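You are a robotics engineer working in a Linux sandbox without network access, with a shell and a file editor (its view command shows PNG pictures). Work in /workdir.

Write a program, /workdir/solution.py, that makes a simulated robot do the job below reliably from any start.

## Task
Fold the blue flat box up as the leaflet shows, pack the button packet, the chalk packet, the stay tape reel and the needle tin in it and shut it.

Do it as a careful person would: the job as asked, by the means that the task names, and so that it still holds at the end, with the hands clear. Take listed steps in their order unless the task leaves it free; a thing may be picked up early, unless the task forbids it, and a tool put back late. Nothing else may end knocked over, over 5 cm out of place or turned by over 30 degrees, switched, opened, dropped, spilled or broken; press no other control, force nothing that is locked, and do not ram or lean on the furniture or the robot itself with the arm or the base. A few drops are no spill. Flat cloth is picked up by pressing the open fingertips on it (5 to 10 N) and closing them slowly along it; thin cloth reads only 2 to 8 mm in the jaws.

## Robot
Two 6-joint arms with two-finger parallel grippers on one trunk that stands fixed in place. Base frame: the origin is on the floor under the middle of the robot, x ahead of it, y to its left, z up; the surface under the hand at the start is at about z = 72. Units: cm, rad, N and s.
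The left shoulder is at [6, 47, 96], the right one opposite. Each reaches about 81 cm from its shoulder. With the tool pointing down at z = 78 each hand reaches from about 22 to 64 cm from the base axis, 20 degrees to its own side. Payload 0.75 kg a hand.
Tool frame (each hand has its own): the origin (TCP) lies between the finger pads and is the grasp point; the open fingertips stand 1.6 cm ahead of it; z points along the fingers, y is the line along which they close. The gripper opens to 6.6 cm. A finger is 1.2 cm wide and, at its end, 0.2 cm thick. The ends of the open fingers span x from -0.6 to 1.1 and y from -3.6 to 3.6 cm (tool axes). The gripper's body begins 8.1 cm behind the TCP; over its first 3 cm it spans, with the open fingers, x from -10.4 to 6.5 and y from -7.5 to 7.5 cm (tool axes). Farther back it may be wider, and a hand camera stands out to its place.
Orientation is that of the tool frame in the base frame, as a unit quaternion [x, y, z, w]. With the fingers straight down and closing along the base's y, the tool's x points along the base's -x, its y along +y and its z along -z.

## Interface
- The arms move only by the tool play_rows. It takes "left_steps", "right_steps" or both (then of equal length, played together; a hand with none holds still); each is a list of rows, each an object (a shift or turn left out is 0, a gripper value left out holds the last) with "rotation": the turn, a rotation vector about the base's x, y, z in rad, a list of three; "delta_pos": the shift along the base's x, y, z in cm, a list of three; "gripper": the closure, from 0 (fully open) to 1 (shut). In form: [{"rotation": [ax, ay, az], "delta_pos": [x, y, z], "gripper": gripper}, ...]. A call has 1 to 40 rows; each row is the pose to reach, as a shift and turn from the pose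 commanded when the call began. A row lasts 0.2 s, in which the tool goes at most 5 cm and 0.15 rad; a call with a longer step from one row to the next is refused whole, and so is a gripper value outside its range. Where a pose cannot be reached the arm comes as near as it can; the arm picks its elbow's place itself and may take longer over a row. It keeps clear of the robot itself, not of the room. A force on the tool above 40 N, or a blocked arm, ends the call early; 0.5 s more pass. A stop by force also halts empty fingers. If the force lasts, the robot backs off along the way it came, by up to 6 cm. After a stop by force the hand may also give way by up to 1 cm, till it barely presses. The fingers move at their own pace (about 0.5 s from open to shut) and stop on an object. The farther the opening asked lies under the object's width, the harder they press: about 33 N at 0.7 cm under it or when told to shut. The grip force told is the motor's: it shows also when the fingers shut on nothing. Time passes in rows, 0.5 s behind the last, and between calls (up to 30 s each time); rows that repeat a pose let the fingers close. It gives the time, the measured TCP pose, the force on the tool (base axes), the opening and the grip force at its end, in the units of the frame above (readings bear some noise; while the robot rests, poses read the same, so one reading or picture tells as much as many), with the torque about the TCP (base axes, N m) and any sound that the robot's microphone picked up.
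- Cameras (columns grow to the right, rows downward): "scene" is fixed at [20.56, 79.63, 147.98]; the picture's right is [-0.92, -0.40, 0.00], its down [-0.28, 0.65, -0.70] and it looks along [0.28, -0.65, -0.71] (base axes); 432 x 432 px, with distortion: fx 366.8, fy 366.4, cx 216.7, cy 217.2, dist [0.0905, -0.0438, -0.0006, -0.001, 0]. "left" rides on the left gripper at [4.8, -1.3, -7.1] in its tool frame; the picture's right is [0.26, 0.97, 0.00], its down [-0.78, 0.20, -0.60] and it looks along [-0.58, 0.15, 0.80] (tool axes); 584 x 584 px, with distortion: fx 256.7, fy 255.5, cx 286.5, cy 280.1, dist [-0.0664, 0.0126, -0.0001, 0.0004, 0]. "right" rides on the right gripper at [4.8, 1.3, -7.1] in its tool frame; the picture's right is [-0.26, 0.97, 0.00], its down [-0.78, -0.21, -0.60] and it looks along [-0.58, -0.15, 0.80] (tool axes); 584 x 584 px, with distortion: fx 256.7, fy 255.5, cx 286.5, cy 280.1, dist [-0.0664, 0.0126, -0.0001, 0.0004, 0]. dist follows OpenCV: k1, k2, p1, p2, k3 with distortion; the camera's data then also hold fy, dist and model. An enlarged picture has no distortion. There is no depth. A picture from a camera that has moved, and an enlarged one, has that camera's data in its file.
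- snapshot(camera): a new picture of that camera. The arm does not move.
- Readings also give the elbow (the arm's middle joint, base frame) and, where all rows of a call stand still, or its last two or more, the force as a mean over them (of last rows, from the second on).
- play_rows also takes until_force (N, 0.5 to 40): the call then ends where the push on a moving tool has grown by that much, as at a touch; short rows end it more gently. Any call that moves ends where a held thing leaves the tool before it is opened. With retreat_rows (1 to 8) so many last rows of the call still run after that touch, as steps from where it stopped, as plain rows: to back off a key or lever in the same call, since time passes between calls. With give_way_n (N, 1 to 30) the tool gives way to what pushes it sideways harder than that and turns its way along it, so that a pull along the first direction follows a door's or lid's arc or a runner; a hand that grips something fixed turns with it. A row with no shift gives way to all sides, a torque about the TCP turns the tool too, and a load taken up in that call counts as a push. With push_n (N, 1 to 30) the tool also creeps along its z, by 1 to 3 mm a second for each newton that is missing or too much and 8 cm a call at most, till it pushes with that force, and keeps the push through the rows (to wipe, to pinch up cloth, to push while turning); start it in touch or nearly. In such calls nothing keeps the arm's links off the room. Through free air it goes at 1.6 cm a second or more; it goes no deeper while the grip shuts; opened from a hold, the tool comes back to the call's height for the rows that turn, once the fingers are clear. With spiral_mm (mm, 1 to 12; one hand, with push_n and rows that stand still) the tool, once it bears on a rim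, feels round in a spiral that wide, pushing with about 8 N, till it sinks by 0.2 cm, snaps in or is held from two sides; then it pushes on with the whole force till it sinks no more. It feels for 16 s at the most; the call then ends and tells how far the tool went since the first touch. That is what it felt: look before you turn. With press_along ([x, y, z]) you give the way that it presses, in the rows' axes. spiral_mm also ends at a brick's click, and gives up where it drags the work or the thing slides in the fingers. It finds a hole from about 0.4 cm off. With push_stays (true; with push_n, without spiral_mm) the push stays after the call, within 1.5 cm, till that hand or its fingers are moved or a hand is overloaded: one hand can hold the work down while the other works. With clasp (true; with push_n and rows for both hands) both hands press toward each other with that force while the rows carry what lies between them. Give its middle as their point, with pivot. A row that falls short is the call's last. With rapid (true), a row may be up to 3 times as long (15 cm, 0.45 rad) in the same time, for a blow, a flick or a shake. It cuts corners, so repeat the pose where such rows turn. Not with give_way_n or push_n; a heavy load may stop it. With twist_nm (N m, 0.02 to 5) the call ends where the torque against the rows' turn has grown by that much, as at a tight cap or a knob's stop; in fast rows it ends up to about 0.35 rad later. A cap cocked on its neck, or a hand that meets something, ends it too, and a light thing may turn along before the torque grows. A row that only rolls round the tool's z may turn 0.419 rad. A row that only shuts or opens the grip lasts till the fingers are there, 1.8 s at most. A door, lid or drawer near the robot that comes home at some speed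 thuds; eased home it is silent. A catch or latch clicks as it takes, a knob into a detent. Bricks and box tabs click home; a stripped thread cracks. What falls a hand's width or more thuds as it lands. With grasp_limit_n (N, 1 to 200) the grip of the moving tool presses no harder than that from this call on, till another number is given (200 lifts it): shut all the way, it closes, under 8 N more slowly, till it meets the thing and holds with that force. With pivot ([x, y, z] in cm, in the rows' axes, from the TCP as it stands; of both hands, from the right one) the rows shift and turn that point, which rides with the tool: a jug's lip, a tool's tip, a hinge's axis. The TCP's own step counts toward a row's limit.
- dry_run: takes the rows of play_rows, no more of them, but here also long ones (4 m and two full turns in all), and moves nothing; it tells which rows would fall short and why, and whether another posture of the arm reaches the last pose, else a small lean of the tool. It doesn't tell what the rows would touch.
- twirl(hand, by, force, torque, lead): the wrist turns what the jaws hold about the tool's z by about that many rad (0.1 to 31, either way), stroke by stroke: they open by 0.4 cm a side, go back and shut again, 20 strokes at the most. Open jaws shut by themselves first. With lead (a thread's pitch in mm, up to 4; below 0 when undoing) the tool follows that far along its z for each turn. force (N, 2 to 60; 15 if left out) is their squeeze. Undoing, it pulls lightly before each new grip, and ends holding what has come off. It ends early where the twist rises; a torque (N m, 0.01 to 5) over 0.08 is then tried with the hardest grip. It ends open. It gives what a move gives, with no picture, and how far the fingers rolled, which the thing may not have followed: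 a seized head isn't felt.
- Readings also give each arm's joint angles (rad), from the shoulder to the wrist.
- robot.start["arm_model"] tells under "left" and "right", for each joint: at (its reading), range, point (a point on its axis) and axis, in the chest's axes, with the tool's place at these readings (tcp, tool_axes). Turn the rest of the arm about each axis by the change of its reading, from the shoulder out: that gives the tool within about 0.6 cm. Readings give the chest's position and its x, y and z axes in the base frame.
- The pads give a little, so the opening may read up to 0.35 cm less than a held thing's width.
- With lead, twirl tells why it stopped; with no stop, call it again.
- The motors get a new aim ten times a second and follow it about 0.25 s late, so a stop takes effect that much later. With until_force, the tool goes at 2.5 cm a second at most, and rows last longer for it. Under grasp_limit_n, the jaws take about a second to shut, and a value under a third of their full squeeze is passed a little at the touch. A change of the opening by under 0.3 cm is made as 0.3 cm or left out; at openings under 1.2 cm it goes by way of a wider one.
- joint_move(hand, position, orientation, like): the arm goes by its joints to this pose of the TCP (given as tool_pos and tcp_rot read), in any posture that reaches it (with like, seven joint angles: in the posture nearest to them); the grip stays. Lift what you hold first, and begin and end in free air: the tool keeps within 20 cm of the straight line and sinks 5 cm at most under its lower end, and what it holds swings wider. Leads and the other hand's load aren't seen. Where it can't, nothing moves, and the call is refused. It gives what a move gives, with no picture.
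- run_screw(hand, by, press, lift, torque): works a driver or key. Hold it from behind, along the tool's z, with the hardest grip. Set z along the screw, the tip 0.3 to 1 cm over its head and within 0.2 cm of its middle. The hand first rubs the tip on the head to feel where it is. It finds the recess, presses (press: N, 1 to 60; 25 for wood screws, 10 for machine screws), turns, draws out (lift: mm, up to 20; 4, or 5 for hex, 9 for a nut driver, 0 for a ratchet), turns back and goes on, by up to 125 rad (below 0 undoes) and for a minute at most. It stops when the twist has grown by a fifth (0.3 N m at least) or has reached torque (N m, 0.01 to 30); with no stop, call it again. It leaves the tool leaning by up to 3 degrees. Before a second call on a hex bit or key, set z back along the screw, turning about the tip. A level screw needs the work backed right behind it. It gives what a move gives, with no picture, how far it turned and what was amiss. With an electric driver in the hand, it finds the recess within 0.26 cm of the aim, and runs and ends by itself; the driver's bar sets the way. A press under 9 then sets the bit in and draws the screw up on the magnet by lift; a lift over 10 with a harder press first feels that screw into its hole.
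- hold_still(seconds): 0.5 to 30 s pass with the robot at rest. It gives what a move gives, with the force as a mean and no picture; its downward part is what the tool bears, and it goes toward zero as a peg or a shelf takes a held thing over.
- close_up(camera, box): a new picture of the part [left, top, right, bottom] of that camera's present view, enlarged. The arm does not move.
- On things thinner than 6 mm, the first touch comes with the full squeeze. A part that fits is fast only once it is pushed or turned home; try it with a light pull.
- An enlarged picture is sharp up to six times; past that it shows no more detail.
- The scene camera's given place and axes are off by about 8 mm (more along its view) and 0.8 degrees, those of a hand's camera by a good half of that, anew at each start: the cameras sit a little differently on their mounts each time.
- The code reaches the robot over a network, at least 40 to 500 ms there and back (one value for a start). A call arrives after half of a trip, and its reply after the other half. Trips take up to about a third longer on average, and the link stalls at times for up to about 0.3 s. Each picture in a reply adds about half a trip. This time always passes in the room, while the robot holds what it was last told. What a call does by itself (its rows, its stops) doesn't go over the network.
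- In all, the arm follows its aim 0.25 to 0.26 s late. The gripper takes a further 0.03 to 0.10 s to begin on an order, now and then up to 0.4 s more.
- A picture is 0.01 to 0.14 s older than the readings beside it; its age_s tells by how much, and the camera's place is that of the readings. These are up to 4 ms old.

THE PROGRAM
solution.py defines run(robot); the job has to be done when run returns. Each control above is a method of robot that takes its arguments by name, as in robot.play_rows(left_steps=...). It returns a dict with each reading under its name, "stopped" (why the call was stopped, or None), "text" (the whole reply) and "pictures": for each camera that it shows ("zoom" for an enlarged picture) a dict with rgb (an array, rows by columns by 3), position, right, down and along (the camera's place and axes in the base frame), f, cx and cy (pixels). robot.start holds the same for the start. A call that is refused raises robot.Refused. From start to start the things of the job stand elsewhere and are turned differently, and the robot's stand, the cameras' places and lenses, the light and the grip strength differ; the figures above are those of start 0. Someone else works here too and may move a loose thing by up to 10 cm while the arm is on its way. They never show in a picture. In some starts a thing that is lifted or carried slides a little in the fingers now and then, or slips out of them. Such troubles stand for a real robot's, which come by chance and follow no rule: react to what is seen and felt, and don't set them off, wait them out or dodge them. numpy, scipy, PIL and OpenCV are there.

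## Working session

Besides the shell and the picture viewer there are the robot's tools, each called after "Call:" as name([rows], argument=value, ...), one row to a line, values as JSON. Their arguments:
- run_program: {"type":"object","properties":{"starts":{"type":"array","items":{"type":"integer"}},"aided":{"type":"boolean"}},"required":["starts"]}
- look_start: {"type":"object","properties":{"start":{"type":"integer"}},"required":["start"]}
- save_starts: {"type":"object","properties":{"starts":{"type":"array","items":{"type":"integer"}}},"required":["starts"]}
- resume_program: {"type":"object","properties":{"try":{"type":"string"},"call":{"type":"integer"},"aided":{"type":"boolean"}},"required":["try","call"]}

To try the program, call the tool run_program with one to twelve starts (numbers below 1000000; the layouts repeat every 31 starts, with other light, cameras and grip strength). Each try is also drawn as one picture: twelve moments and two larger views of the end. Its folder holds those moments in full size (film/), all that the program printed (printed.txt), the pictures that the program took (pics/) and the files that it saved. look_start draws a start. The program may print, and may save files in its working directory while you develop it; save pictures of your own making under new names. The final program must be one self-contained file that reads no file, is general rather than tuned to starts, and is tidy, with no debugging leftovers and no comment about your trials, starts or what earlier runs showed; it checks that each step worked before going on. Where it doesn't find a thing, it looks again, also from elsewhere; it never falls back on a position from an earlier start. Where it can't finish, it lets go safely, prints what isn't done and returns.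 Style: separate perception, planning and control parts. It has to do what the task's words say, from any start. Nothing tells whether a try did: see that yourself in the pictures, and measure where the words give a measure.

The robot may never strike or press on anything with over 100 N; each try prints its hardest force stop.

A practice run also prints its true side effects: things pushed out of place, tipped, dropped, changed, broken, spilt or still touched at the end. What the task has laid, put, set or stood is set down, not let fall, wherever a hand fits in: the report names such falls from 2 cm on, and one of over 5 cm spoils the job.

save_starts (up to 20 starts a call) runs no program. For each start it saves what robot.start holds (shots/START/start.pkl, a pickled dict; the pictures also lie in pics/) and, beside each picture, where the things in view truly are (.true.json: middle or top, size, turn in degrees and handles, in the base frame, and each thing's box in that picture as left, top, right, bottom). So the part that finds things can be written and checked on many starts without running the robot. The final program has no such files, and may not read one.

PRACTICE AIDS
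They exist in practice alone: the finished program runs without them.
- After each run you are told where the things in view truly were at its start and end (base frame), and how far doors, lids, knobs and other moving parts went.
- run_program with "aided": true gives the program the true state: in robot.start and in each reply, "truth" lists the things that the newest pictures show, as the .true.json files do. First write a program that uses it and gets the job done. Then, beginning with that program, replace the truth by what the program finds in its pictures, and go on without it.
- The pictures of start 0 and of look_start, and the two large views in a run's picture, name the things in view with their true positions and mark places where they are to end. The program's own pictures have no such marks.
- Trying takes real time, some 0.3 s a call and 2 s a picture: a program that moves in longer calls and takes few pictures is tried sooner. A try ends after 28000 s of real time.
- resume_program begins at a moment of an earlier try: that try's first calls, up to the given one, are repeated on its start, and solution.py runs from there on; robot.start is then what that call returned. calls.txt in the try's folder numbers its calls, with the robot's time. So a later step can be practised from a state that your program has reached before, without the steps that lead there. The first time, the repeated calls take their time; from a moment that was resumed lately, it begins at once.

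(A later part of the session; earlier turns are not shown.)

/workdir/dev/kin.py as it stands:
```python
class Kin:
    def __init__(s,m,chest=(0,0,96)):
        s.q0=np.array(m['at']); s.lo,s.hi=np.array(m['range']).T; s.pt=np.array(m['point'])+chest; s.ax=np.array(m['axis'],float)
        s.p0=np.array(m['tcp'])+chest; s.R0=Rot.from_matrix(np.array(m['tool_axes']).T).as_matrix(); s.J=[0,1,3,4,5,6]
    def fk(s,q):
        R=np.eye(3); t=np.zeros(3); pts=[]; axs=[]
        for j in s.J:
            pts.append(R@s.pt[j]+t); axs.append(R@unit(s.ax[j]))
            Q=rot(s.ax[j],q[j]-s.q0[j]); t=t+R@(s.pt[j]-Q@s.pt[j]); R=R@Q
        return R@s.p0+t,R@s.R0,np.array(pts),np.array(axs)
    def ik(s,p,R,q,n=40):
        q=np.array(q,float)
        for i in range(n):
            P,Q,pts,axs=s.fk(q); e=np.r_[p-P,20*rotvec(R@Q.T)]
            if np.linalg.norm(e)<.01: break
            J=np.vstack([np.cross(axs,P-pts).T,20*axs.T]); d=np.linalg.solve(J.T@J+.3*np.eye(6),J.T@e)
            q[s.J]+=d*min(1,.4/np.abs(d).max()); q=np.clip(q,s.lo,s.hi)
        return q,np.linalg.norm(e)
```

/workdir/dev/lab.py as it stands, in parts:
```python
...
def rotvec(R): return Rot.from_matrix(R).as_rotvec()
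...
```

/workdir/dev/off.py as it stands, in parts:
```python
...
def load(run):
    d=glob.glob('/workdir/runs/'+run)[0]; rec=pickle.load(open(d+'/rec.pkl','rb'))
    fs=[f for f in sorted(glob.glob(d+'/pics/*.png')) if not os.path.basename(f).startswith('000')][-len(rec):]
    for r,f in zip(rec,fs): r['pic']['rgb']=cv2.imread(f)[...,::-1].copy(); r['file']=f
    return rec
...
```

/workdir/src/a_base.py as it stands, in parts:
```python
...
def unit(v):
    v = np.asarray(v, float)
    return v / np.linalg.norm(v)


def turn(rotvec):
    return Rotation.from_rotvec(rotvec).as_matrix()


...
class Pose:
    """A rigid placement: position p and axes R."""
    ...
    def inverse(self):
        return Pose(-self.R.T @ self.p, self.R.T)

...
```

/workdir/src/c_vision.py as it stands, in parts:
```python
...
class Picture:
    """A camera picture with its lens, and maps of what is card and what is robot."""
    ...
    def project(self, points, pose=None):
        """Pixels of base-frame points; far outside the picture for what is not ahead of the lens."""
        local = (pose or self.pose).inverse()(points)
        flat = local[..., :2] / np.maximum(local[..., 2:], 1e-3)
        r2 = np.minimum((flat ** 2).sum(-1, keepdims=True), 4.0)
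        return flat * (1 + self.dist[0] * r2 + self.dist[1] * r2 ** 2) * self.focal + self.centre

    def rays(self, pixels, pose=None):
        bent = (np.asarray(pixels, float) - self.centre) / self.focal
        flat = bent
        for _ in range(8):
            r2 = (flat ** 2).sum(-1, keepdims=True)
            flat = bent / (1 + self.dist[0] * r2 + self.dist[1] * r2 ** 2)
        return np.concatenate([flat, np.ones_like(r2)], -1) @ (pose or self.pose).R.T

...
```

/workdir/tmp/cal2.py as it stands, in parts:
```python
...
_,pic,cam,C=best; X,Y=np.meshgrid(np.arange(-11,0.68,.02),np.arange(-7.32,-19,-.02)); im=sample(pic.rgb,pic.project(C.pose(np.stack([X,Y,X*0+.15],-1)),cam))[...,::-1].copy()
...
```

View /workdir/tmp/leaf1.png

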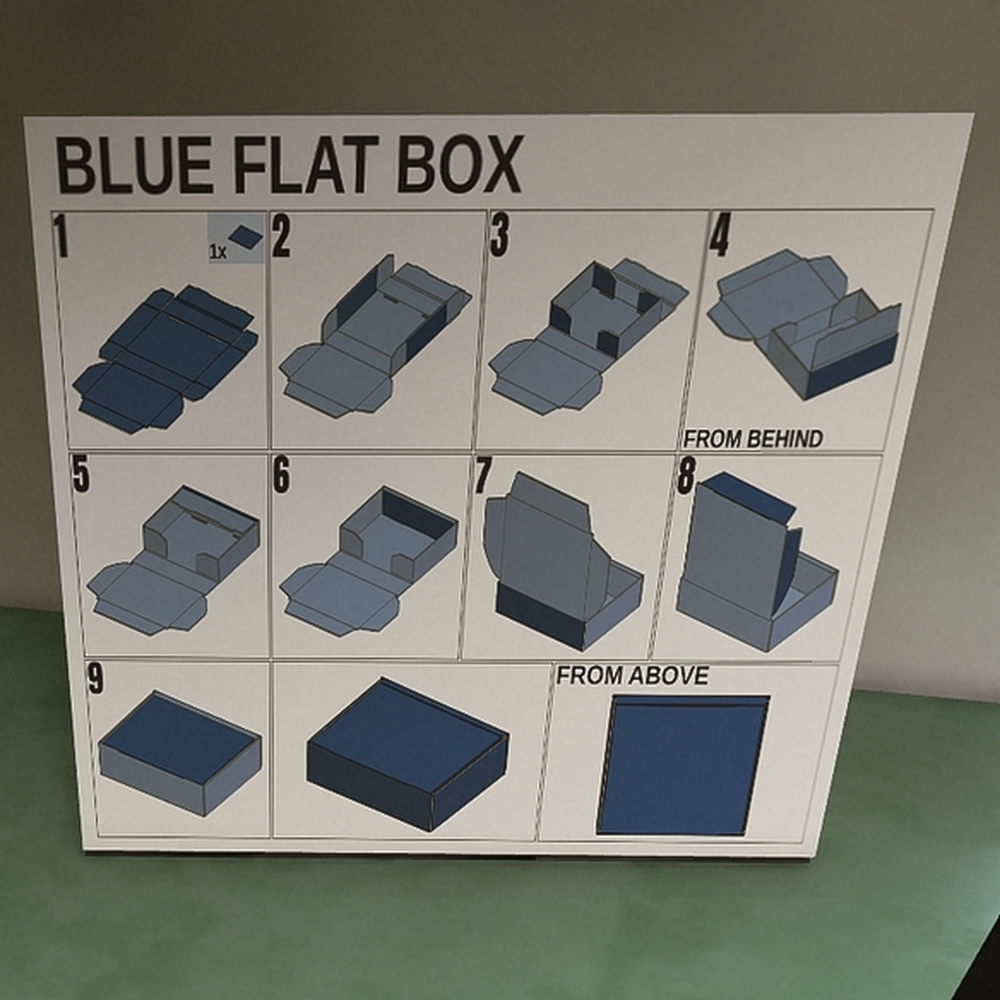

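View /workdir/tmp/scenes.png

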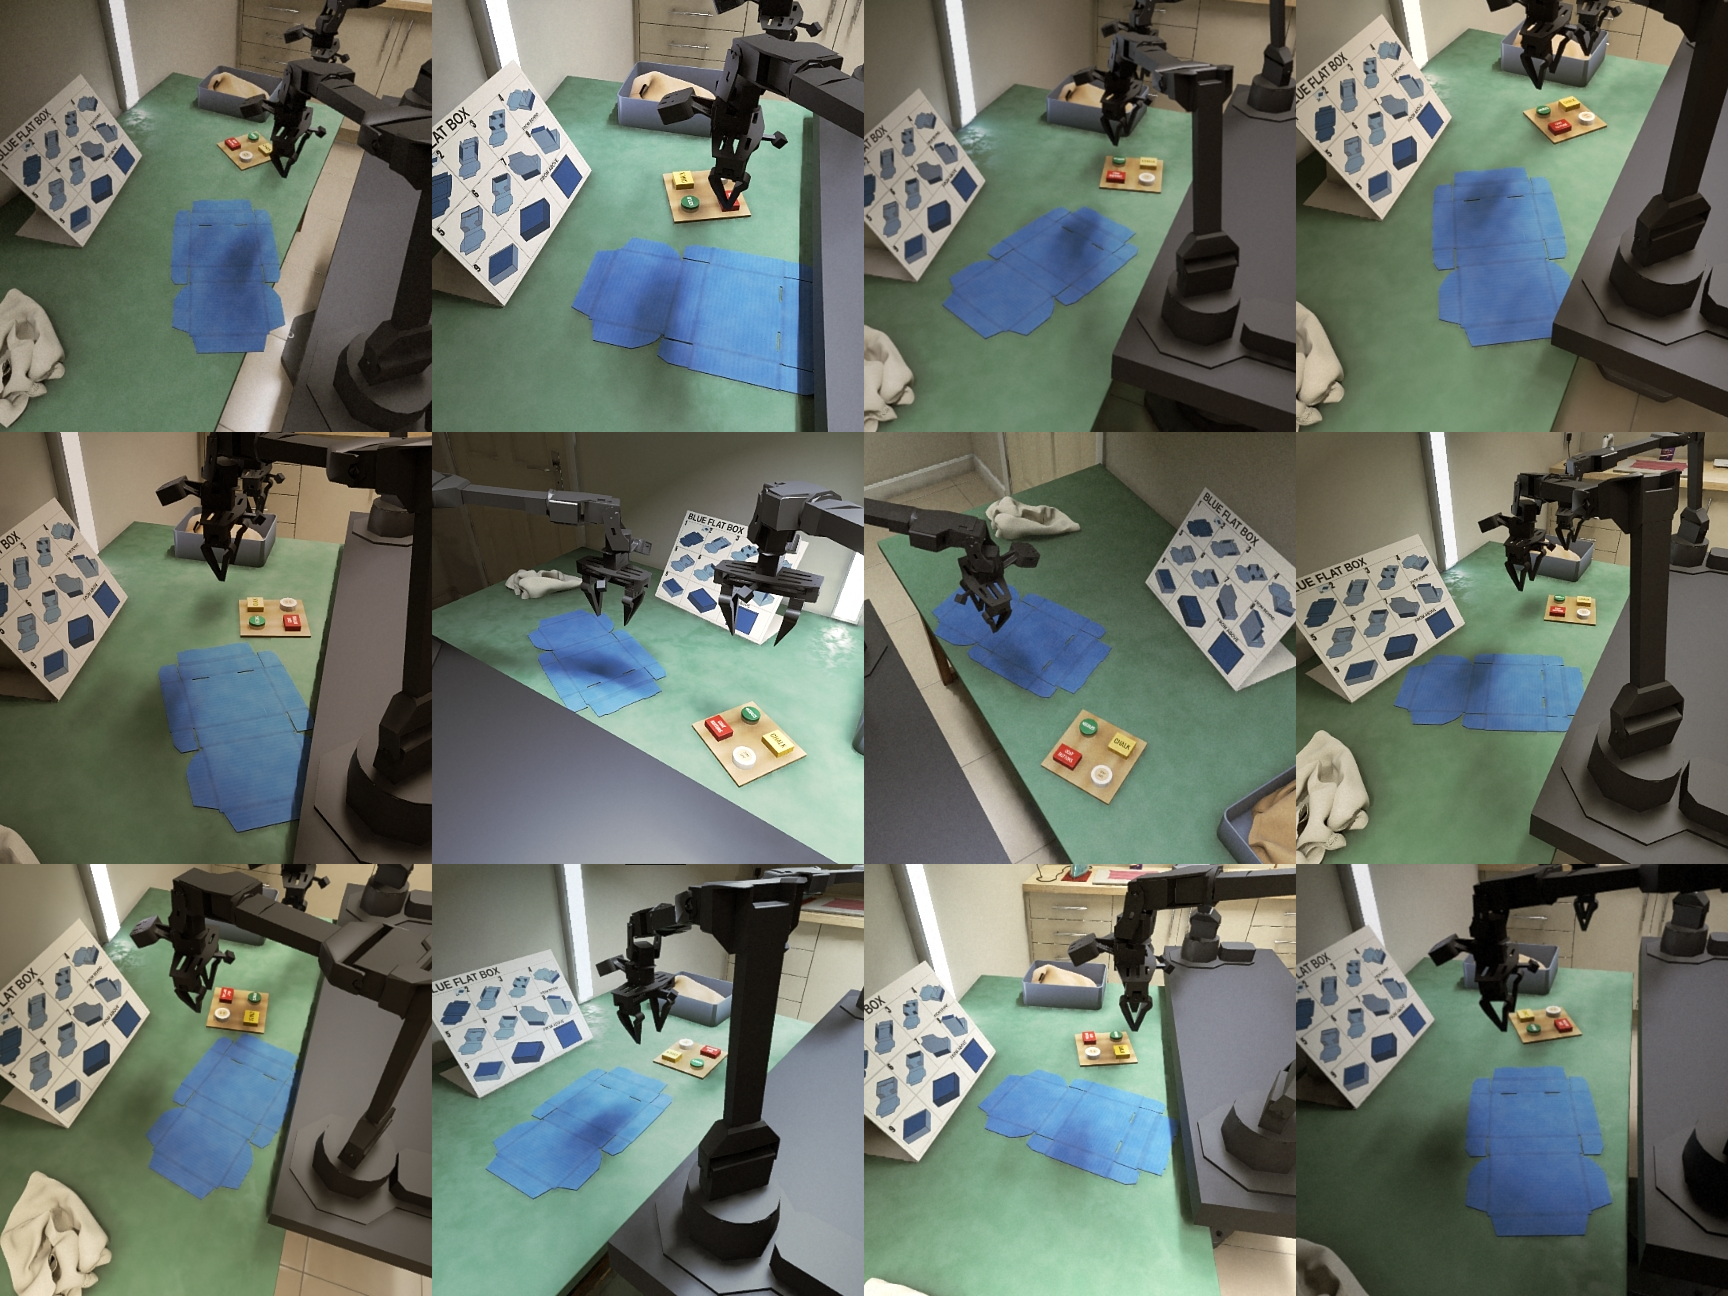

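```bash
cd /workdir; python3 - <<'E'
import pickle,json,numpy as np
np.set_printoptions(precision=2,suppress=True,linewidth=160)
s=pickle.load(open('shots/1/start.pkl','rb'))
print(s.keys())
for h in('left','right'):
    m=s['arm_model'][h]
    for k,v in m.items(): print(h,k,np.array(v).tolist())
print(s['text'][:3000])
t=json.load(open('shots/1/pics/000_scene.true.json'))
print(json.dumps(t)[:2500])
E
cat runs/010_start1/printed.txt | tail -30
```

```text
dict_keys(['stopped', 'text', 'clock', 'left_tool_pos', 'left_tcp_rot', 'left_wrist_force', 'left_wrist_torque', 'left_grip_width', 'left_grip_force', 'left_joint angles', 'left_elbow', 'right_tool_pos', 'right_tcp_rot', 'right_wrist_force', 'right_wrist_torque', 'right_grip_width', 'right_grip_force', 'right_joint angles', 'right_elbow', 'chest position', 'chest axes', 'pictures', 'arm_model'])
left at [0.93026, 0.41678, 0.00017, 1.25786, 0.0007, 1.48929, 0.92485]
left range [[-3.05433, 3.05433], [-1.81514, 1.22173], [0.0, 0.0], [0.03491, 3.10669], [-3.05433, 3.05433], [-1.8326, 2.19911], [-3.05433, 3.05433]]
left point [[6.0, 47.0, -4.8], [6.0, 47.0, 0.0], [6.0, 47.0, 0.0], [16.51, 32.9, 25.02], [28.4, 16.95, 22.95], [34.35, 8.97, 21.91], [34.2, 9.16, 11.44]]
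left axis [[0.0, 0.0, -1.0], [0.8018, 0.5976, 0.0], [0.0, 0.0, 0.0], [0.8018, 0.5976, 0.0], [-0.5944, 0.7974, 0.1037], [0.8017, 0.5977, -0.0008], [0.014, -0.0175, 0.9998]]
left slides [False, False, False, False, False, False, False]
left tcp [34.07, 9.32, 1.94]
left tool_axes [[-0.9999, 0.0044, 0.0132], [0.0046, 0.9998, 0.0174], [-0.0132, 0.0174, -0.9998]]
right at [0.87895, 0.1391, 0.0, 1.46835, 0.00105, 1.55352, 0.87336]
right range [[-3.05433, 3.05433], [-1.81514, 1.22173], [0.0, 0.0], [0.03491, 3.10669], [-3.05433, 3.05433], [-1.8326, 2.19911], [-3.05433, 3.05433]]
right point [[6.0, -47.0, -4.81], [6.0, -47.0, 0.0], [6.0, -47.0, 0.0], [12.41, -39.26, 28.89], [25.16, -23.87, 28.16], [31.54, -16.17, 27.79], [31.4, -16.32, 17.32]]
right axis [[0.0, 0.0, 1.0], [-0.7701, 0.638, 0.0], [0.0, 0.0, 0.0], [-0.7701, 0.638, 0.0], [0.6375, 0.7696, -0.0365], [-0.7701, 0.638, 0.0011], [-0.0131, -0.0141, -0.9998]]
right slides [False, False, False, False, False, False, False]
right tcp [31.29, -16.45, 7.82]
right tool_axes [[-0.9999, -0.0046, 0.0123], [-0.0048, 0.9999, -0.014], [-0.0123, -0.0141, -0.9998]]
clock: 0.0
left_tool_pos: [34.05, 9.33, 97.93]
left_tcp_rot: [0.003, 1.0, 0.009, -0.007]
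left_wrist_force: [-0.2, -0.5, 0.5]
left_wrist_torque: [-0.03, 0.0, 0.0]
left_grip_width: 6.59
left_grip_force: 0.0
left_joint angles: [0.93, 0.417, 0.0, 1.258, 0.0, 1.489, 0.925]
left_elbow: [16.49, 32.9, 120.99]
right_tool_pos: [31.31, -16.46, 103.84]
right_tcp_rot: [-0.003, 1.0, -0.007, -0.006]
right_wrist_force: [0.1, -0.1, 1.3]
right_wrist_torque: [-0.02, 0.0, -0.02]
right_grip_width: 6.59
right_grip_force: 0.1
right_joint angles: [0.88, 0.14, 0.0, 1.468, 0.002, 1.553, 0.873]
right_elbow: [12.4, -39.3, 124.9]
chest position: [-0.01, 0.0, 95.98]
chest axes: [[1.0, 0.0, 0.0], [0.0, 1.0, 0.0], [0.0, 0.0, 1.0]]
{"time_s": 0.0, "things": [{"name": "blue flat box", "centre": [29.0, 11.5, 72.1], "size": [18.3, 14.8, 0.3], "yaw": -90.0, "tilt": 0, "foot_top_z": [72.0, 72.3], "box": [259, 264, 354, 365]}, {"name": "button packet", "centre": [34.9, -15.9, 73.6], "size": [5.2, 3.8, 1.7], "yaw": -68.0, "tilt": 0, "foot_top_z": [72.8, 74.5], "box": [285, 190, 308, 212]}, {"name": "blue flat box inside", "top": [29.2, 11.5, 72.3], "size": [15.6, 11.1], "yaw": -90.0}, {"name": "chalk packet", "centre": [46.1, -20.7, 73.6], "size": [4.8, 4.2, 1.7], "yaw": -68.0, "tilt": 0, "foot_top_z": [72.8, 74.5], "box": [240, 171, 262, 190]}, {"name": "stay tape reel", "centre": [38.1, -23.9, 73.6], "size": [4.4, 4.4, 1.7], "yaw": -68.0, "tilt": 0, "foot_top_z": [72.8, 74.5], "box": [289, 178, 296, 185]}, {"name": "needle tin", "centre": [42.9, -12.7, 73.6], "size": [4.1, 4.1, 1.7], "yaw": -68.0, "tilt": 0, "foot_top_z": [72.8, 74.5], "box": [249, 195, 267, 213]}, {"name": "blue flat box back wall", "centre": [38.8, 11.6, 72.1], "moves": "turns", "axis": [0.0, -1.0, 0.0], "pivot": [36.4, 11.6, 72.1], "now": -0.0, "shut_open": [90.0, 0.0], "box": [232, 259, 276, 344]}, {"name": "blue flat box right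 back ear", "centre": [38.7, 0.1, 72.1], "handles": [[40.7, 0.5, 72.1]], "moves": "turns", "axis": [0.0, -1.0, 0.0], "pivot": [36.1, 0.0, 72.1], "now": 0.0, "shut_open": [90.0, 0.0], "box": [251, 245, 281, 263]}, {"name": "blue flat box right side", "centre": [29.0, 0.0, 72.1], "moves": "turns", "axis": [-1.0, 0.0, 0.0], "pivot": [29.0, 2.4, 72.1], "now": 0.0, "shut_open": [90.0, 0.0], "box": [277, 247, 352, 277]}, {"name": "blue flat box lid", "centre": [48.0, 11.6, 72.1], "moves": "turns", "axis": [0.0, -1.0, 0.0], "pivot": [41.1, 11.6, 72.1], "now": -0.0, "shut_open": [90.0, 0.0], "box": [156, 249, 252, 336]}, {"name": "blue flat box left back ear", "centre": [38.7, 23.1, 72.1], "handles": [[40.7, 22.1, 72.1]], "moves": "turns", "axis": [0.0, -1.0, 0.0], "pivot": [36.0, 23.1, 72.1], "now": 0.0, "shut_open": [90.0, 0.0], "box": [225, 338, 261, 368]}, {"name": "blue flat box left side", "centre": [28.9, 23.1, 72.1], "moves": "turns", "axis": [1.0, 0.0, 0.0], "pivot": [29.0, 20.7, 72.1], "now": 0.0, "shut_open": [90.0, 0.0], "box": [256, 344, 349, 391]}, {"name": "blue flat box front wall", "centre": [19.2, 11.5, 72.1], "moves": "turns", "axis": [0.0, 1.0, 0.0], "pivot": [21.6, 11.5, 72.1], "now": -0.0, "shut_open": [90.0, 0.0], "box": [349, 278, 381, 372]}, {"name": "blue flat box right lid win
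```

```bash
cd /workdir; cat tmp/maps.py; cat tmp/cal1.py; python3 tmp/maps.py; python3 -c "
from PIL import Image; print(Image.open('tmp/s.png').size)"; ls -la tmp
```

```text
exec(open('dev/lab.py').read().replace("'log.txt'","'/dev/null'"))
k=3.0; xs=np.arange(95,0,-1/k); ys=np.arange(75,-55,-1/k)
Y,X=np.meshgrid(ys,xs); P=np.column_stack([X.ravel(),Y.ravel(),np.full(X.size,72.)])
tiles=[]
for s in range(20):
    d=pickle.load(open(f'shots/{s}/start.pkl','rb')); out=np.zeros((*X.shape,3),'u1')
    for cam in('right','left','scene'):
        pic=d['pictures'][cam]; uv=project(pic,P).astype('f4'); z=(P-pic['position'])@pic['along']; uv[z<0.45*np.linalg.norm(P-pic['position'],axis=1)]=-9
        uv=uv.reshape(*X.shape,2); im=cv2.remap(pic['rgb'],uv[...,0],uv[...,1],cv2.INTER_LINEAR)
        f=im.astype(int); good=(f.max(2)>70)&((f.max(2)-f.min(2)>22)|(f.max(2)>130))|(out.max(2)==0)
        if cam!='scene':
            tab=(f[...,1]>f[...,0]+15); good&=True
        out[good]=im[good]
    px=lambda x,y:(int((75-y)*k),int((95-x)*k))
    for sy in(47,-47): cv2.circle(out,px(6,sy),int(60*k),(255,255,0),1)
    cv2.line(out,px(17,75),px(17,-55),(255,0,0),1); cv2.line(out,px(0,0),px(95,0),(255,255,255),1)
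    for x in(40,60): cv2.line(out,px(x,75),px(x,-55),(200,200,200),1)
    cv2.putText(out,str(s),(4,20),0,.7,(255,255,0),2); tiles.append(out)
cv2.imwrite('tmp/s.png',np.vstack([np.hstack(tiles[i:i+4]) for i in range(0,20,4)])[...,::-1])
exec(open('dev/off.py').read())
out={}; acc={}
for s in (2,9,17):
    rec=load(f'012_start{s}'); out[s]=[]
    for i,r in enumerate(rec):
        pic=Picture(r['pic']); C=truth_carton(r['truth']); t=time.time()
        cam,q,sd,ch,J,e,H=fit_cam(pic,pic.pose,C)
        tool=Pose(r['read']['left_tool_pos'],Rotation.from_quat(r['read']['left_tcp_rot']).as_matrix())
        true=cam@pic.pose.inverse()@tool
        if s==9 and i<14: print(i,f'{q:.2f} {sd:.2f} {len(e)} {time.time()-t:.2f}s',true.p-tool.p,np.degrees(rotvec_of(true.R@tool.R.T)),np.degrees(rotvec_of(tool.R.T@true.R)))
        out[s].append((r['read']['left_joint angles'],tool.p,tool.R,pic.pose.p,pic.pose.R,cam.p,cam.R,q,H))
        if q>.6:
            o=RIM_OUTWARD[ch]@C.pose.R.T; g=(J*o).sum(1)
            for c_,v,gg in zip(ch,e/g,g):
                if np.isfinite(v) and gg>6: acc.setdefault(c_,[]).append(v)
        if s==9 and i in(3,11): cv2.imwrite(f'tmp/d{i}.png',draw(pic,cam,C,1.5)[...,::-1])
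    print(s,np.sort([o[7] for o in out[s]]))
pickle.dump(out,open('tmp/cal.pkl','wb'))
cv2.imwrite('tmp/s.png',np.hstack([cv2.imread('tmp/d3.png'),cv2.imread('tmp/d11.png')]))
seg={}
for c_,v in acc.items(): seg.setdefault((list(PANELS)[RIM_PANEL[c_]],tuple(RIM_OUTWARD[c_][:2].round(2))),[]).append(np.median(v))
for k,v in sorted(seg.items()):
    if 'right' not in k[0]: print(k[0],np.array(k[1]),np.array(v)[[0,len(v)//2,-1]],end=' | ')
(1560, 1425)
total 10952
drwxr-xr-x 2 agent agent    4096 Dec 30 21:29 .
drwxr-xr-x 9 agent agent    4096 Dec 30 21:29 ..
-rw-r--r-- 1 agent agent   80356 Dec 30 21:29 cal.pkl
-rw-r--r-- 1 agent agent    1415 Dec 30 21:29 cal1.py
-rw-r--r-- 1 agent agent    2595 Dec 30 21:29 cal2.py
-rw-r--r-- 1 agent agent 1045369 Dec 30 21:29 d11.png
-rw-r--r-- 1 agent agent 1009273 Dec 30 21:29 d3.png
-rw-r--r-- 1 agent agent    1157 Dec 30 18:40 geo.py
-rw-r--r-- 1 agent agent     382 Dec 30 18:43 grid.py
-rw-r--r-- 1 agent agent 1725721 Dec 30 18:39 leaf.png
-rw-r--r-- 1 agent agent 1038612 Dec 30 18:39 leaf1.png
-rw-r--r-- 1 agent agent    1278 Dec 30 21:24 maps.py
-rw-r--r-- 1 agent agent 3152730 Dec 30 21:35 s.png
-rw-r--r-- 1 agent agent 3114846 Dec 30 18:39 scenes.png
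-rw-r--r-- 1 agent agent     631 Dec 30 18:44 t.py
```

View /workdir/tmp/s.png

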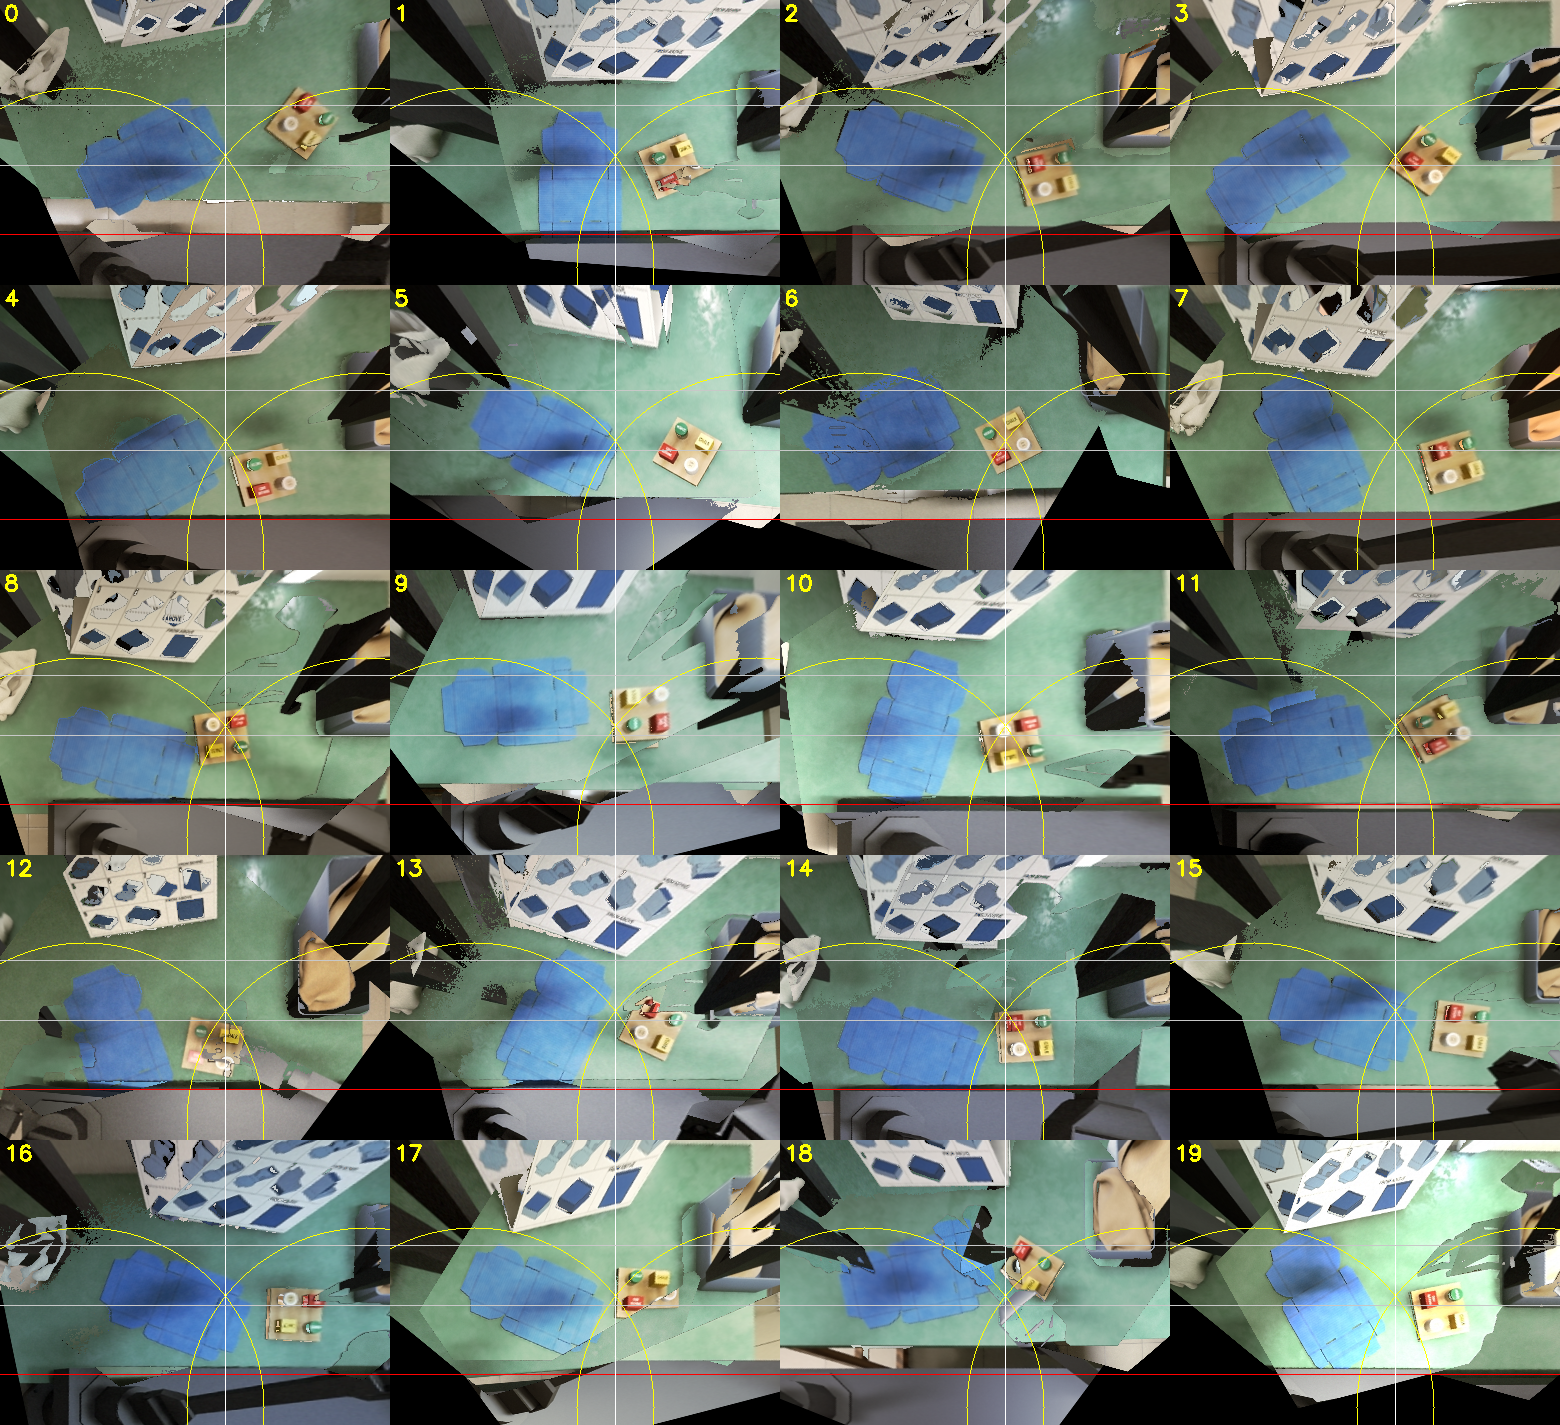

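View /workdir/tmp/d3.png

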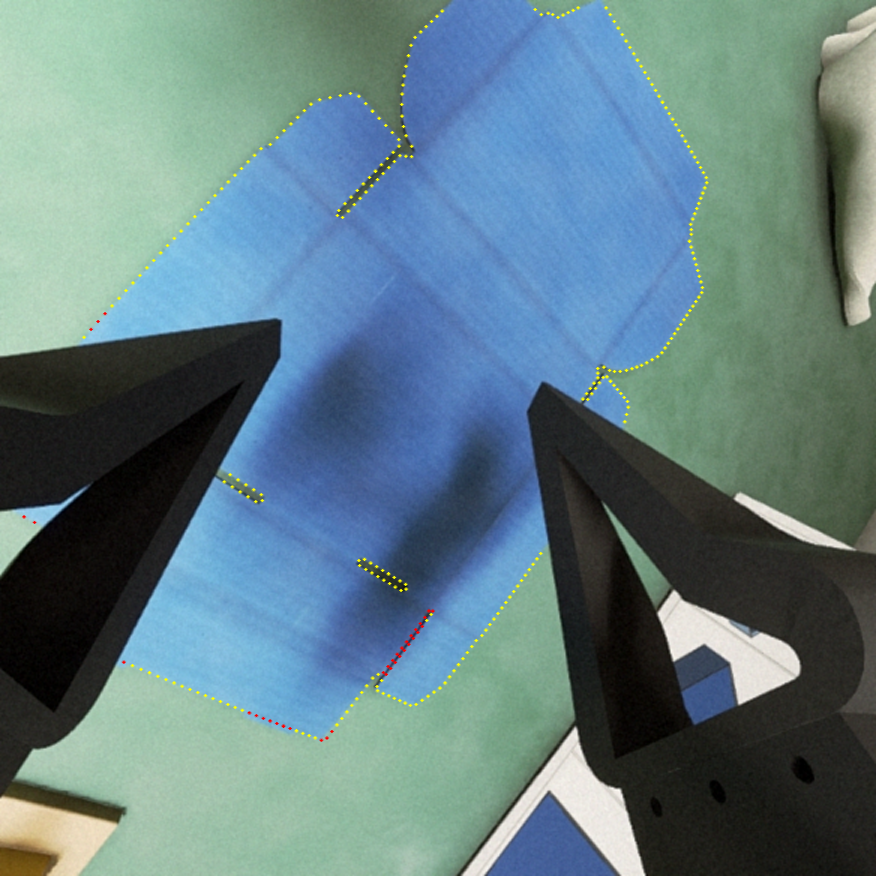

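```bash
cd /workdir; python3 tmp/cal2.py | grep -A1 off+mount; cat > tmp/t.py <<'E'
exec(open('dev/off.py').read())
tiles=[]
for s in (2,9,17):
    rec=load(f'012_start{s}')
    med=np.median([r['pic']['rgb'] for r in rec],0).astype('u1')
    r=rec[0]; pic=Picture(r['pic']); tool=Pose(r['read']['left_tool_pos'],Rotation.from_quat(r['read']['left_tcp_rot']).as_matrix())
    m=tool.inverse()@pic.pose; print(s,m.p,m.R.T.round(3).tolist(),pic.focal,pic.centre,r['read']['left_grip_width'])
    k=5; x0,y0=120,180; im=cv2.resize(med[y0:y0+130,x0:x0+300],None,fx=k,fy=k,interpolation=cv2.INTER_CUBIC); im=(255*(im/255.)**.6).astype('u1')
    for sy in(-1,1):
        P=np.array([[-.6,3.3*sy,1.6],[.6,3.3*sy,1.6],[.6,3.5*sy,1.6],[-.6,3.5*sy,1.6]])
        uv=(pic.project(P,m)-[x0,y0]+.5)*k-.5; cv2.polylines(im,[uv.astype('i4')],True,(255,255,0),1)
    tiles.append(im[:450])
cv2.imwrite('tmp/s.png',np.vstack(tiles)[...,::-1])
E
python3 tmp/t.py
```

```text
  off+mount joint [ 0.52 -0.13  0.19 -2.03  0.59 -1.48] mount [-0.7   0.15  0.82] [-0.58  0.27  0.19] box [ 0.1  -0.06] -0.15 sag [ 0.  0. -0. -0.  0.  0.] 
    res tcp [0.05 0.07 0.04] [0.15 0.18 0.13]
--
  off+mount joint [-0.43 -0.11  0.07  0.63  0.46 -0.53] mount [0.17 0.48 0.13] [-0.09 -0.15 -0.13] box [ 0.1  -0.04] -0.44 sag [ 0. -0.  0.  0.  0. -0.] 
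    res tcp [0.05 0.04 0.05] [0.15 0.13 0.12]
--
  off+mount joint [-0.1   0.28 -0.62  0.17  1.92 -4.31] mount [-0.38  0.45 -0.04] [ 0.07 -0.25  0.49] box [ 0.21 -0.13] -0.02 sag [ 0.  0.  0. -0.  0. -0.] 
    res tcp [0.07 0.07 0.06] [0.16 0.15 0.06]
2 [ 4.82 -1.3  -7.02] [[0.257, 0.966, -0.0], [-0.775, 0.206, -0.598], [-0.578, 0.154, 0.802]] [256.7 255.5] [286.5 280.1] 6.6
9 [ 4.84 -1.28 -7.01] [[0.256, 0.967, 0.001], [-0.776, 0.206, -0.596], [-0.576, 0.151, 0.803]] [256.7 255.5] [286.5 280.1] 6.6
17 [ 4.78 -1.26 -7.05] [[0.258, 0.966, 0.001], [-0.776, 0.208, -0.596], [-0.576, 0.153, 0.803]] [256.7 255.5] [286.5 280.1] 6.6
```

View /workdir/tmp/s.png

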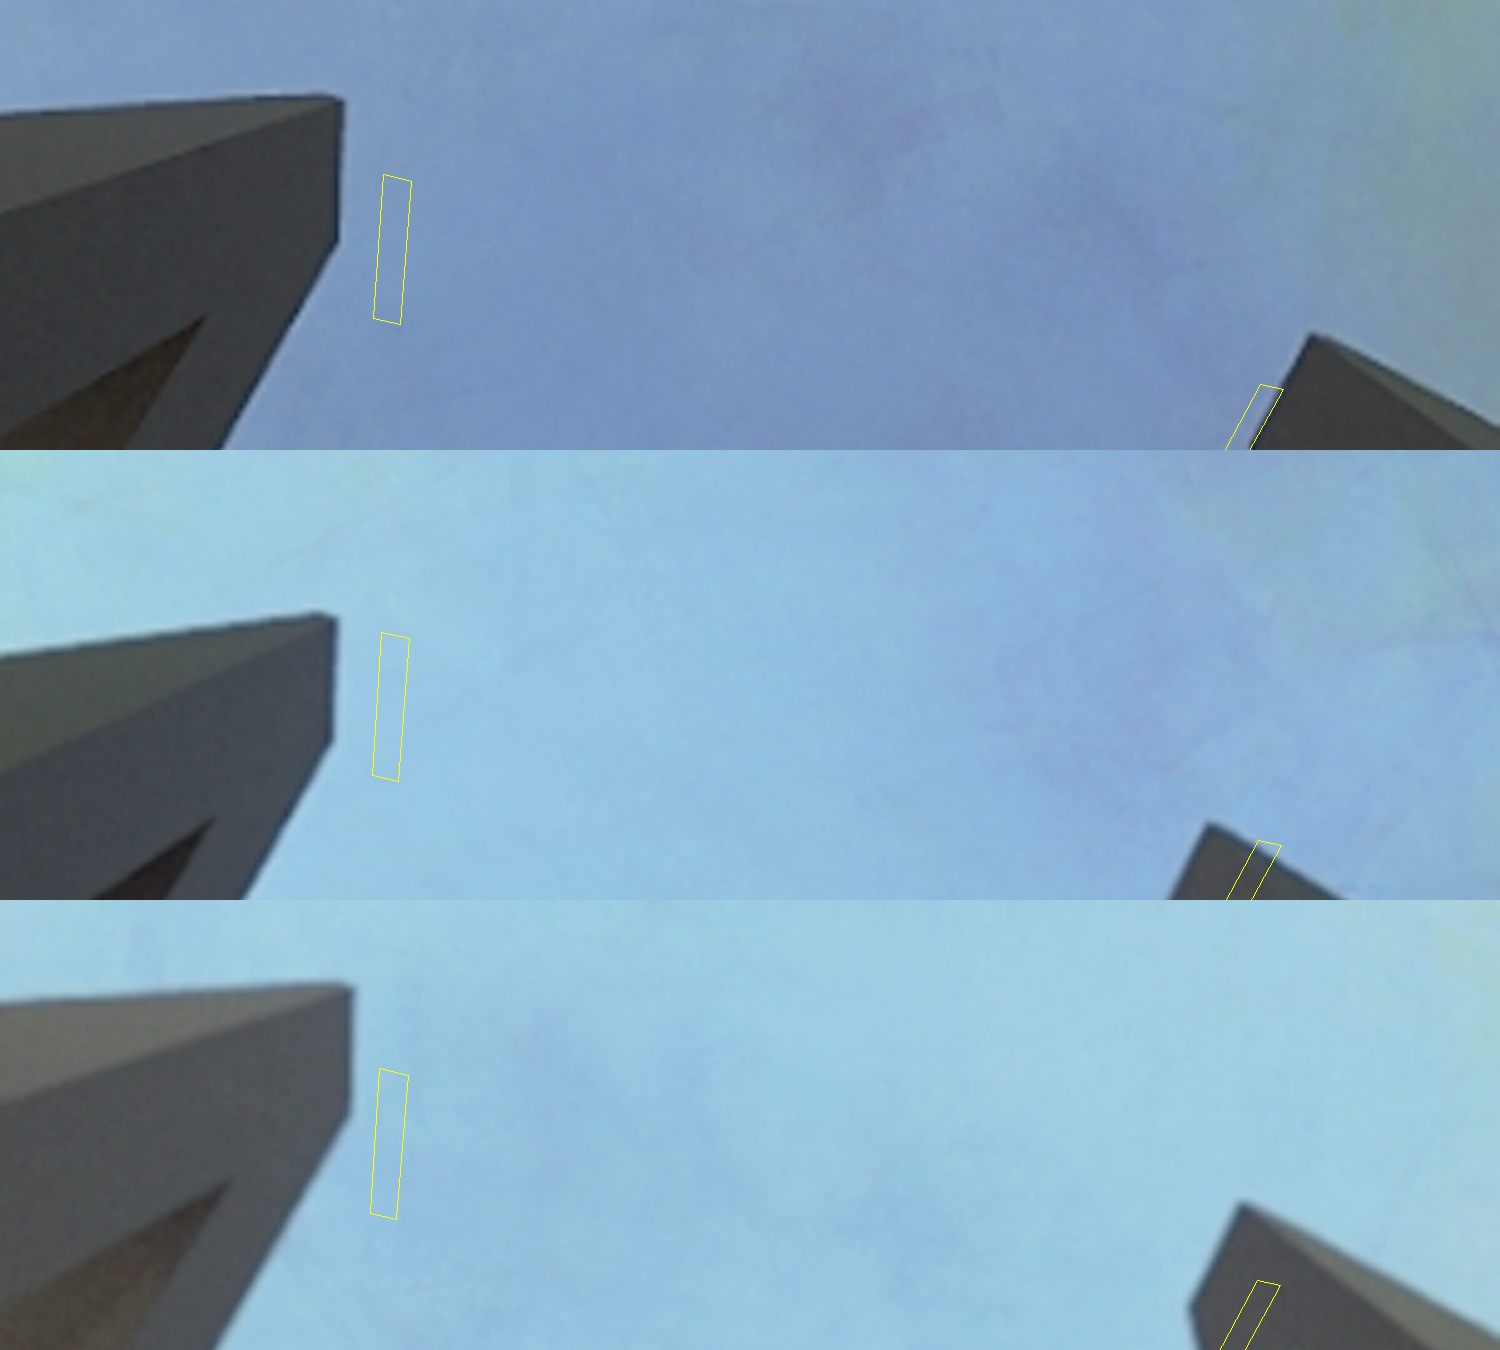

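```bash
cd /workdir; cat > tmp/t.py <<'E'
exec(open('dev/off.py').read())
M={2:([-0.7,0.15,0.82],[-0.58,0.27,0.19]),9:([0.17,0.48,0.13],[-0.09,-0.15,-0.13]),17:([-0.38,0.45,-0.04],[0.07,-0.25,0.49])}
apex={2:[(343,100),(1312,333)],9:[(338,618-450),(1210,822-450)],17:[(353,987-900),(1242,1202-900)]}
for s in (2,9,17):
    rec=load(f'012_start{s}')
    r=rec[0]; pic=Picture(r['pic']); tool=Pose(r['read']['left_tool_pos'],Rotation.from_quat(r['read']['left_tcp_rot']).as_matrix())
    m=tool.inverse()@pic.pose; m=Pose(m.p+M[s][0],turn(np.radians(M[s][1]))@m.R)
    uv=(np.array(apex[s])+.5)/5-.5+[120,180]
    print(s,uv.ravel(),(uv-pic.project([[-.6,-3.3,1.6],[-.6,3.3,1.6]],m)).ravel())
    ray=pic.rays(uv,m); print('   at z=1.6',(m.p+ray*((1.6-m.p[2])/ray[:,2:])).ravel())
# scatter of the given mount over readings
for s in (2,9):
    rec=load(f'012_start{s}'); P=[]
    for r in rec:
        pic=Picture(r['pic']); tool=Pose(r['read']['left_tool_pos'],Rotation.from_quat(r['read']['left_tcp_rot']).as_matrix()); P.append((tool.inverse()@pic.pose).p)
    print(np.mean(P,0),np.std(P,0))
for s in range(20):
    d=pickle.load(open(f'shots/{s}/start.pkl','rb')); p=d['pictures']['left']; print(s,p['rgb'].shape,p['f'],p['cx'],p['cy'],p['dist'][:2],d['pictures']['scene']['position'],d['pictures']['scene']['f']) if s<8 else 0
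E
python3 tmp/t.py
```

```text
2 [188.2 199.6 382.  246.2] [  0.55 -39.37  15.89 -31.26]
   at z=1.6 [ 0.8  -3.34  1.6   0.79  3.26  1.6 ]
9 [187.2 213.2 361.6 254. ] [  2.31 -34.45  14.9  -29.04]
   at z=1.6 [ 0.84 -3.27  1.6   0.86  3.3   1.6 ]
17 [190.2 197.  368.  240. ] [  0.68 -34.18  14.08 -27.76]
   at z=1.6 [ 0.74 -3.33  1.6   0.73  3.31  1.6 ]
[ 4.78 -1.32 -7.06] [0.05 0.05 0.03]
[ 4.84 -1.29 -7.05] [0.04 0.04 0.02]
0 (584, 584, 3) 256.7 286.5 280.1 [-0.07  0.01] [ 20.56  79.63 147.98] 366.8
1 (584, 584, 3) 256.7 286.5 280.1 [-0.07  0.01] [ 31.75  64.14 141.2 ] 462.2
2 (584, 584, 3) 256.7 286.5 280.1 [-0.07  0.01] [ -1.35 120.2  159.17] 560.3
3 (584, 584, 3) 256.7 286.5 280.1 [-0.07  0.01] [  8.75  95.5  141.1 ] 450.5
4 (584, 584, 3) 256.7 286.5 280.1 [-0.07  0.01] [ 17.05  90.73 137.41] 467.4
5 (584, 584, 3) 256.7 286.5 280.1 [-0.07  0.01] [-16.14 -36.38 135.31] 372.9
6 (584, 584, 3) 256.7 286.5 280.1 [-0.07  0.01] [  9.07 -53.03 182.28] 571.5
7 (584, 584, 3) 256.7 286.5 280.1 [-0.07  0.01] [  8.43  83.36 134.83] 337.7
```

```bash
cd /workdir
cat > tmp/t.py <<'E'
exec(open('dev/off.py').read())
Rot=Rotation; rot=lambda a,t: turn(unit(a)*t); rotvec=rotvec_of
exec(open('dev/kin.py').read())
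np.set_printoptions(precision=3,suppress=True,linewidth=170)
for s in (2,9,17):
    am=pickle.load(open(f'runs/012_start{s}/model.pkl','rb'))
    for h in ('left','right'):
        K=Kin(am[h]); p,R,pts,axs=K.fk(np.zeros(7))
        if s==2 or h=='left': print(s,h,'zero tcp',p,'R',R.T.ravel(),'\n  pts',pts[[2,3,4,5]].ravel(),'\n  axs',axs.ravel())
    K=Kin(am['left']); rec=load(f'012_start{s}'); A=[];B=[]
    for r in rec:
        p,R,_,_=K.fk(np.array(r['read']['left_joint angles'])); f=Pose(p,R)
        pic=Picture(r['pic']); tool=Pose(r['read']['left_tool_pos'],Rotation.from_quat(r['read']['left_tcp_rot']).as_matrix())
        a=f.inverse()@tool; b=f.inverse()@pic.pose
        A.append(np.r_[a.p,np.degrees(rotvec(a.R))]); B.append(np.r_[b.p,np.degrees(rotvec(b.R))])
    print(' tool',np.mean(A,0),np.std(A,0)); print(' cam ',np.mean(B,0),np.std(B,0))
M={2:([-0.7,0.15,0.82],[-0.58,0.27,0.19]),9:([0.17,0.48,0.13],[-0.09,-0.15,-0.13]),17:([-0.38,0.45,-0.04],[0.07,-0.25,0.49])}
low={2:[(338,240)],9:[(333,742-450)],17:[(350,1115-900),(1190,1308-900)]}
for s in M:
    r=load(f'012_start{s}')[0]; pic=Picture(r['pic']); tool=Pose(r['read']['left_tool_pos'],Rotation.from_quat(r['read']['left_tcp_rot']).as_matrix())
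    m=tool.inverse()@pic.pose; m=Pose(m.p+M[s][0],turn(np.radians(M[s][1]))@m.R)
    ray=pic.rays((np.array(low[s])+.5)/5-.5+[120,180],m); print('low corner',(m.p+ray*((1.6-m.p[2])/ray[:,2:])).ravel())
E
python3 tmp/t.py
```

```text
2 left zero tcp [ 11.949  47.009 175.979] R [ 1.    -0.001  0.001  0.001  1.    -0.    -0.001  0.     1.   ] 
  pts [ 11.953  47.    125.996  11.951  47.002 145.999  11.945  47.    156.004  11.948  47.006 166.477] 
  axs [ 0.  0. -1.  0.  1.  0.  0.  1. -0.  0. -0. -1.  0.  1. -0.  0. -0. -1.]
2 right zero tcp [ 11.945 -47.002 175.981] R [ 1.     0.001  0.001 -0.001  1.     0.    -0.001 -0.     1.   ] 
  pts [ 11.951 -47.001 126.     11.95  -47.005 146.002  11.954 -47.003 156.006  11.956 -46.999 166.479] 
  axs [ 0.  0.  1. -0.  1.  0. -0.  1.  0.  0. -0.  1. -0.  1.  0.  0. -0.  1.]
 tool [-0.008  0.01   0.001 -0.005 -0.027 -0.01 ] [0.031 0.022 0.031 0.062 0.07  0.072]
 cam  [  4.776  -1.313  -7.055 -31.156 -24.016  72.447] [0.057 0.049 0.041 0.066 0.067 0.085]
9 left zero tcp [ 11.956  46.998 175.963] R [ 1.    -0.001  0.001  0.001  1.     0.    -0.001 -0.     1.   ] 
  pts [ 11.96   46.998 125.997  11.964  47.004 145.989  11.965  47.002 155.988  11.966  47.    166.461] 
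  axs [ 0.  0. -1.  0.  1.  0.  0.  1.  0. -0.  0. -1. -0.  1.  0. -0.  0. -1.]
 tool [-0.008  0.005 -0.003  0.016  0.014 -0.019] [0.022 0.025 0.029 0.057 0.072 0.064]
 cam  [  4.831  -1.285  -7.054 -31.147 -23.969  72.411] [0.047 0.051 0.034 0.097 0.085 0.103]
17 left zero tcp [ 11.942  46.994 175.971] R [ 1.    -0.001  0.001  0.001  1.    -0.    -0.001  0.     1.   ] 
  pts [ 11.955  47.001 126.001  11.96   46.996 146.001  11.957  47.003 155.996  11.956  46.999 166.469] 
  axs [ 0.  0. -1. -0.  1.  0. -0.  1. -0.  0.  0. -1.  0.  1.  0.  0.  0. -1.]
 tool [ 0.002  0.007  0.007  0.012 -0.009 -0.004] [0.028 0.028 0.033 0.07  0.048 0.073]
 cam  [  4.788  -1.248  -7.047 -31.182 -23.979  72.412] [0.066 0.066 0.039 0.085 0.073 0.137]
low corner [-0.173 -3.331  1.6  ]
low corner [-0.166 -3.265  1.6  ]
low corner [-0.245 -3.31   1.6   -0.265  3.316  1.6  ]
```

```bash
cd /workdir; cat > tmp/t.py <<'E'
exec(open('dev/off.py').read())
M={2:([-0.7,0.15,0.82],[-0.58,0.27,0.19]),9:([0.17,0.48,0.13],[-0.09,-0.15,-0.13]),17:([-0.38,0.45,-0.04],[0.07,-0.25,0.49])}
s=9; rec=load(f'012_start{s}'); med=np.median([r['pic']['rgb'] for r in rec],0).astype('u1')
r=rec[0]; pic=Picture(r['pic']); m=Pose([4.83,-1.285,-7.055],turn(np.radians([-31.147,-23.969,72.411])))
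m=Pose(m.p+M[s][0],turn(np.radians(M[s][1]))@m.R)
def on(uv,k,v):
    ray=pic.rays(np.array(uv)/1.5,m); return m.p+ray*((v-m.p[k])/ray[:,k:k+1])
print('left pad top',on([(280,322),(140,372),(60,412)],1,-3.3)); print('left pad low',on([(278,356),(180,535),(85,705)],1,-3.3))
print('right pad top',on([(543,382),(620,460),(700,537)],1,3.3)); print('right pad low',on([(528,412),(560,590),(592,765)],1,3.3))
im=cv2.resize(med,None,fx=2,fy=2,interpolation=cv2.INTER_CUBIC); im=(255*(im/255.)**.5).astype('u1')
for sy in(-1,1):
    secs=[(1.6,-.2,.8,.2),(-2.5,-1.25,1.85,1.9),(-5.5,-2.0,2.5,3.2)]
    loops=[np.array([[a,3.3*sy,z],[b,3.3*sy,z],[b,(3.3+t)*sy,z],[a,(3.3+t)*sy,z]]) for z,a,b,t in secs]
    for L in loops+[np.array([l[i] for l in loops]) for i in range(4)]:
        P=np.concatenate([np.linspace(a,b,10) for a,b in zip(L,np.roll(L,-1,0))][:4 if len(L)==4 else 2]); cv2.polylines(im,[(pic.project(P,m)*2).astype('i4')],False,(255,255,0),1)
cv2.imwrite('tmp/s.png',im[300:,:,::-1])
E
python3 tmp/t.py
```

```text
left pad top [[ 0.72 -3.3   1.62]
 [ 2.29 -3.3  -3.42]
 [ 2.53 -3.3  -4.48]]
left pad low [[-0.18 -3.3   1.58]
 [-0.78 -3.3  -3.34]
 [-0.91 -3.3  -5.62]]
right pad top [[ 0.86  3.3   1.47]
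 [ 1.72  3.3  -2.36]
 [ 2.18  3.3  -4.21]]
right pad low [[-0.1   3.3   1.45]
 [-0.91  3.3  -3.19]
 [-1.28  3.3  -5.73]]
```

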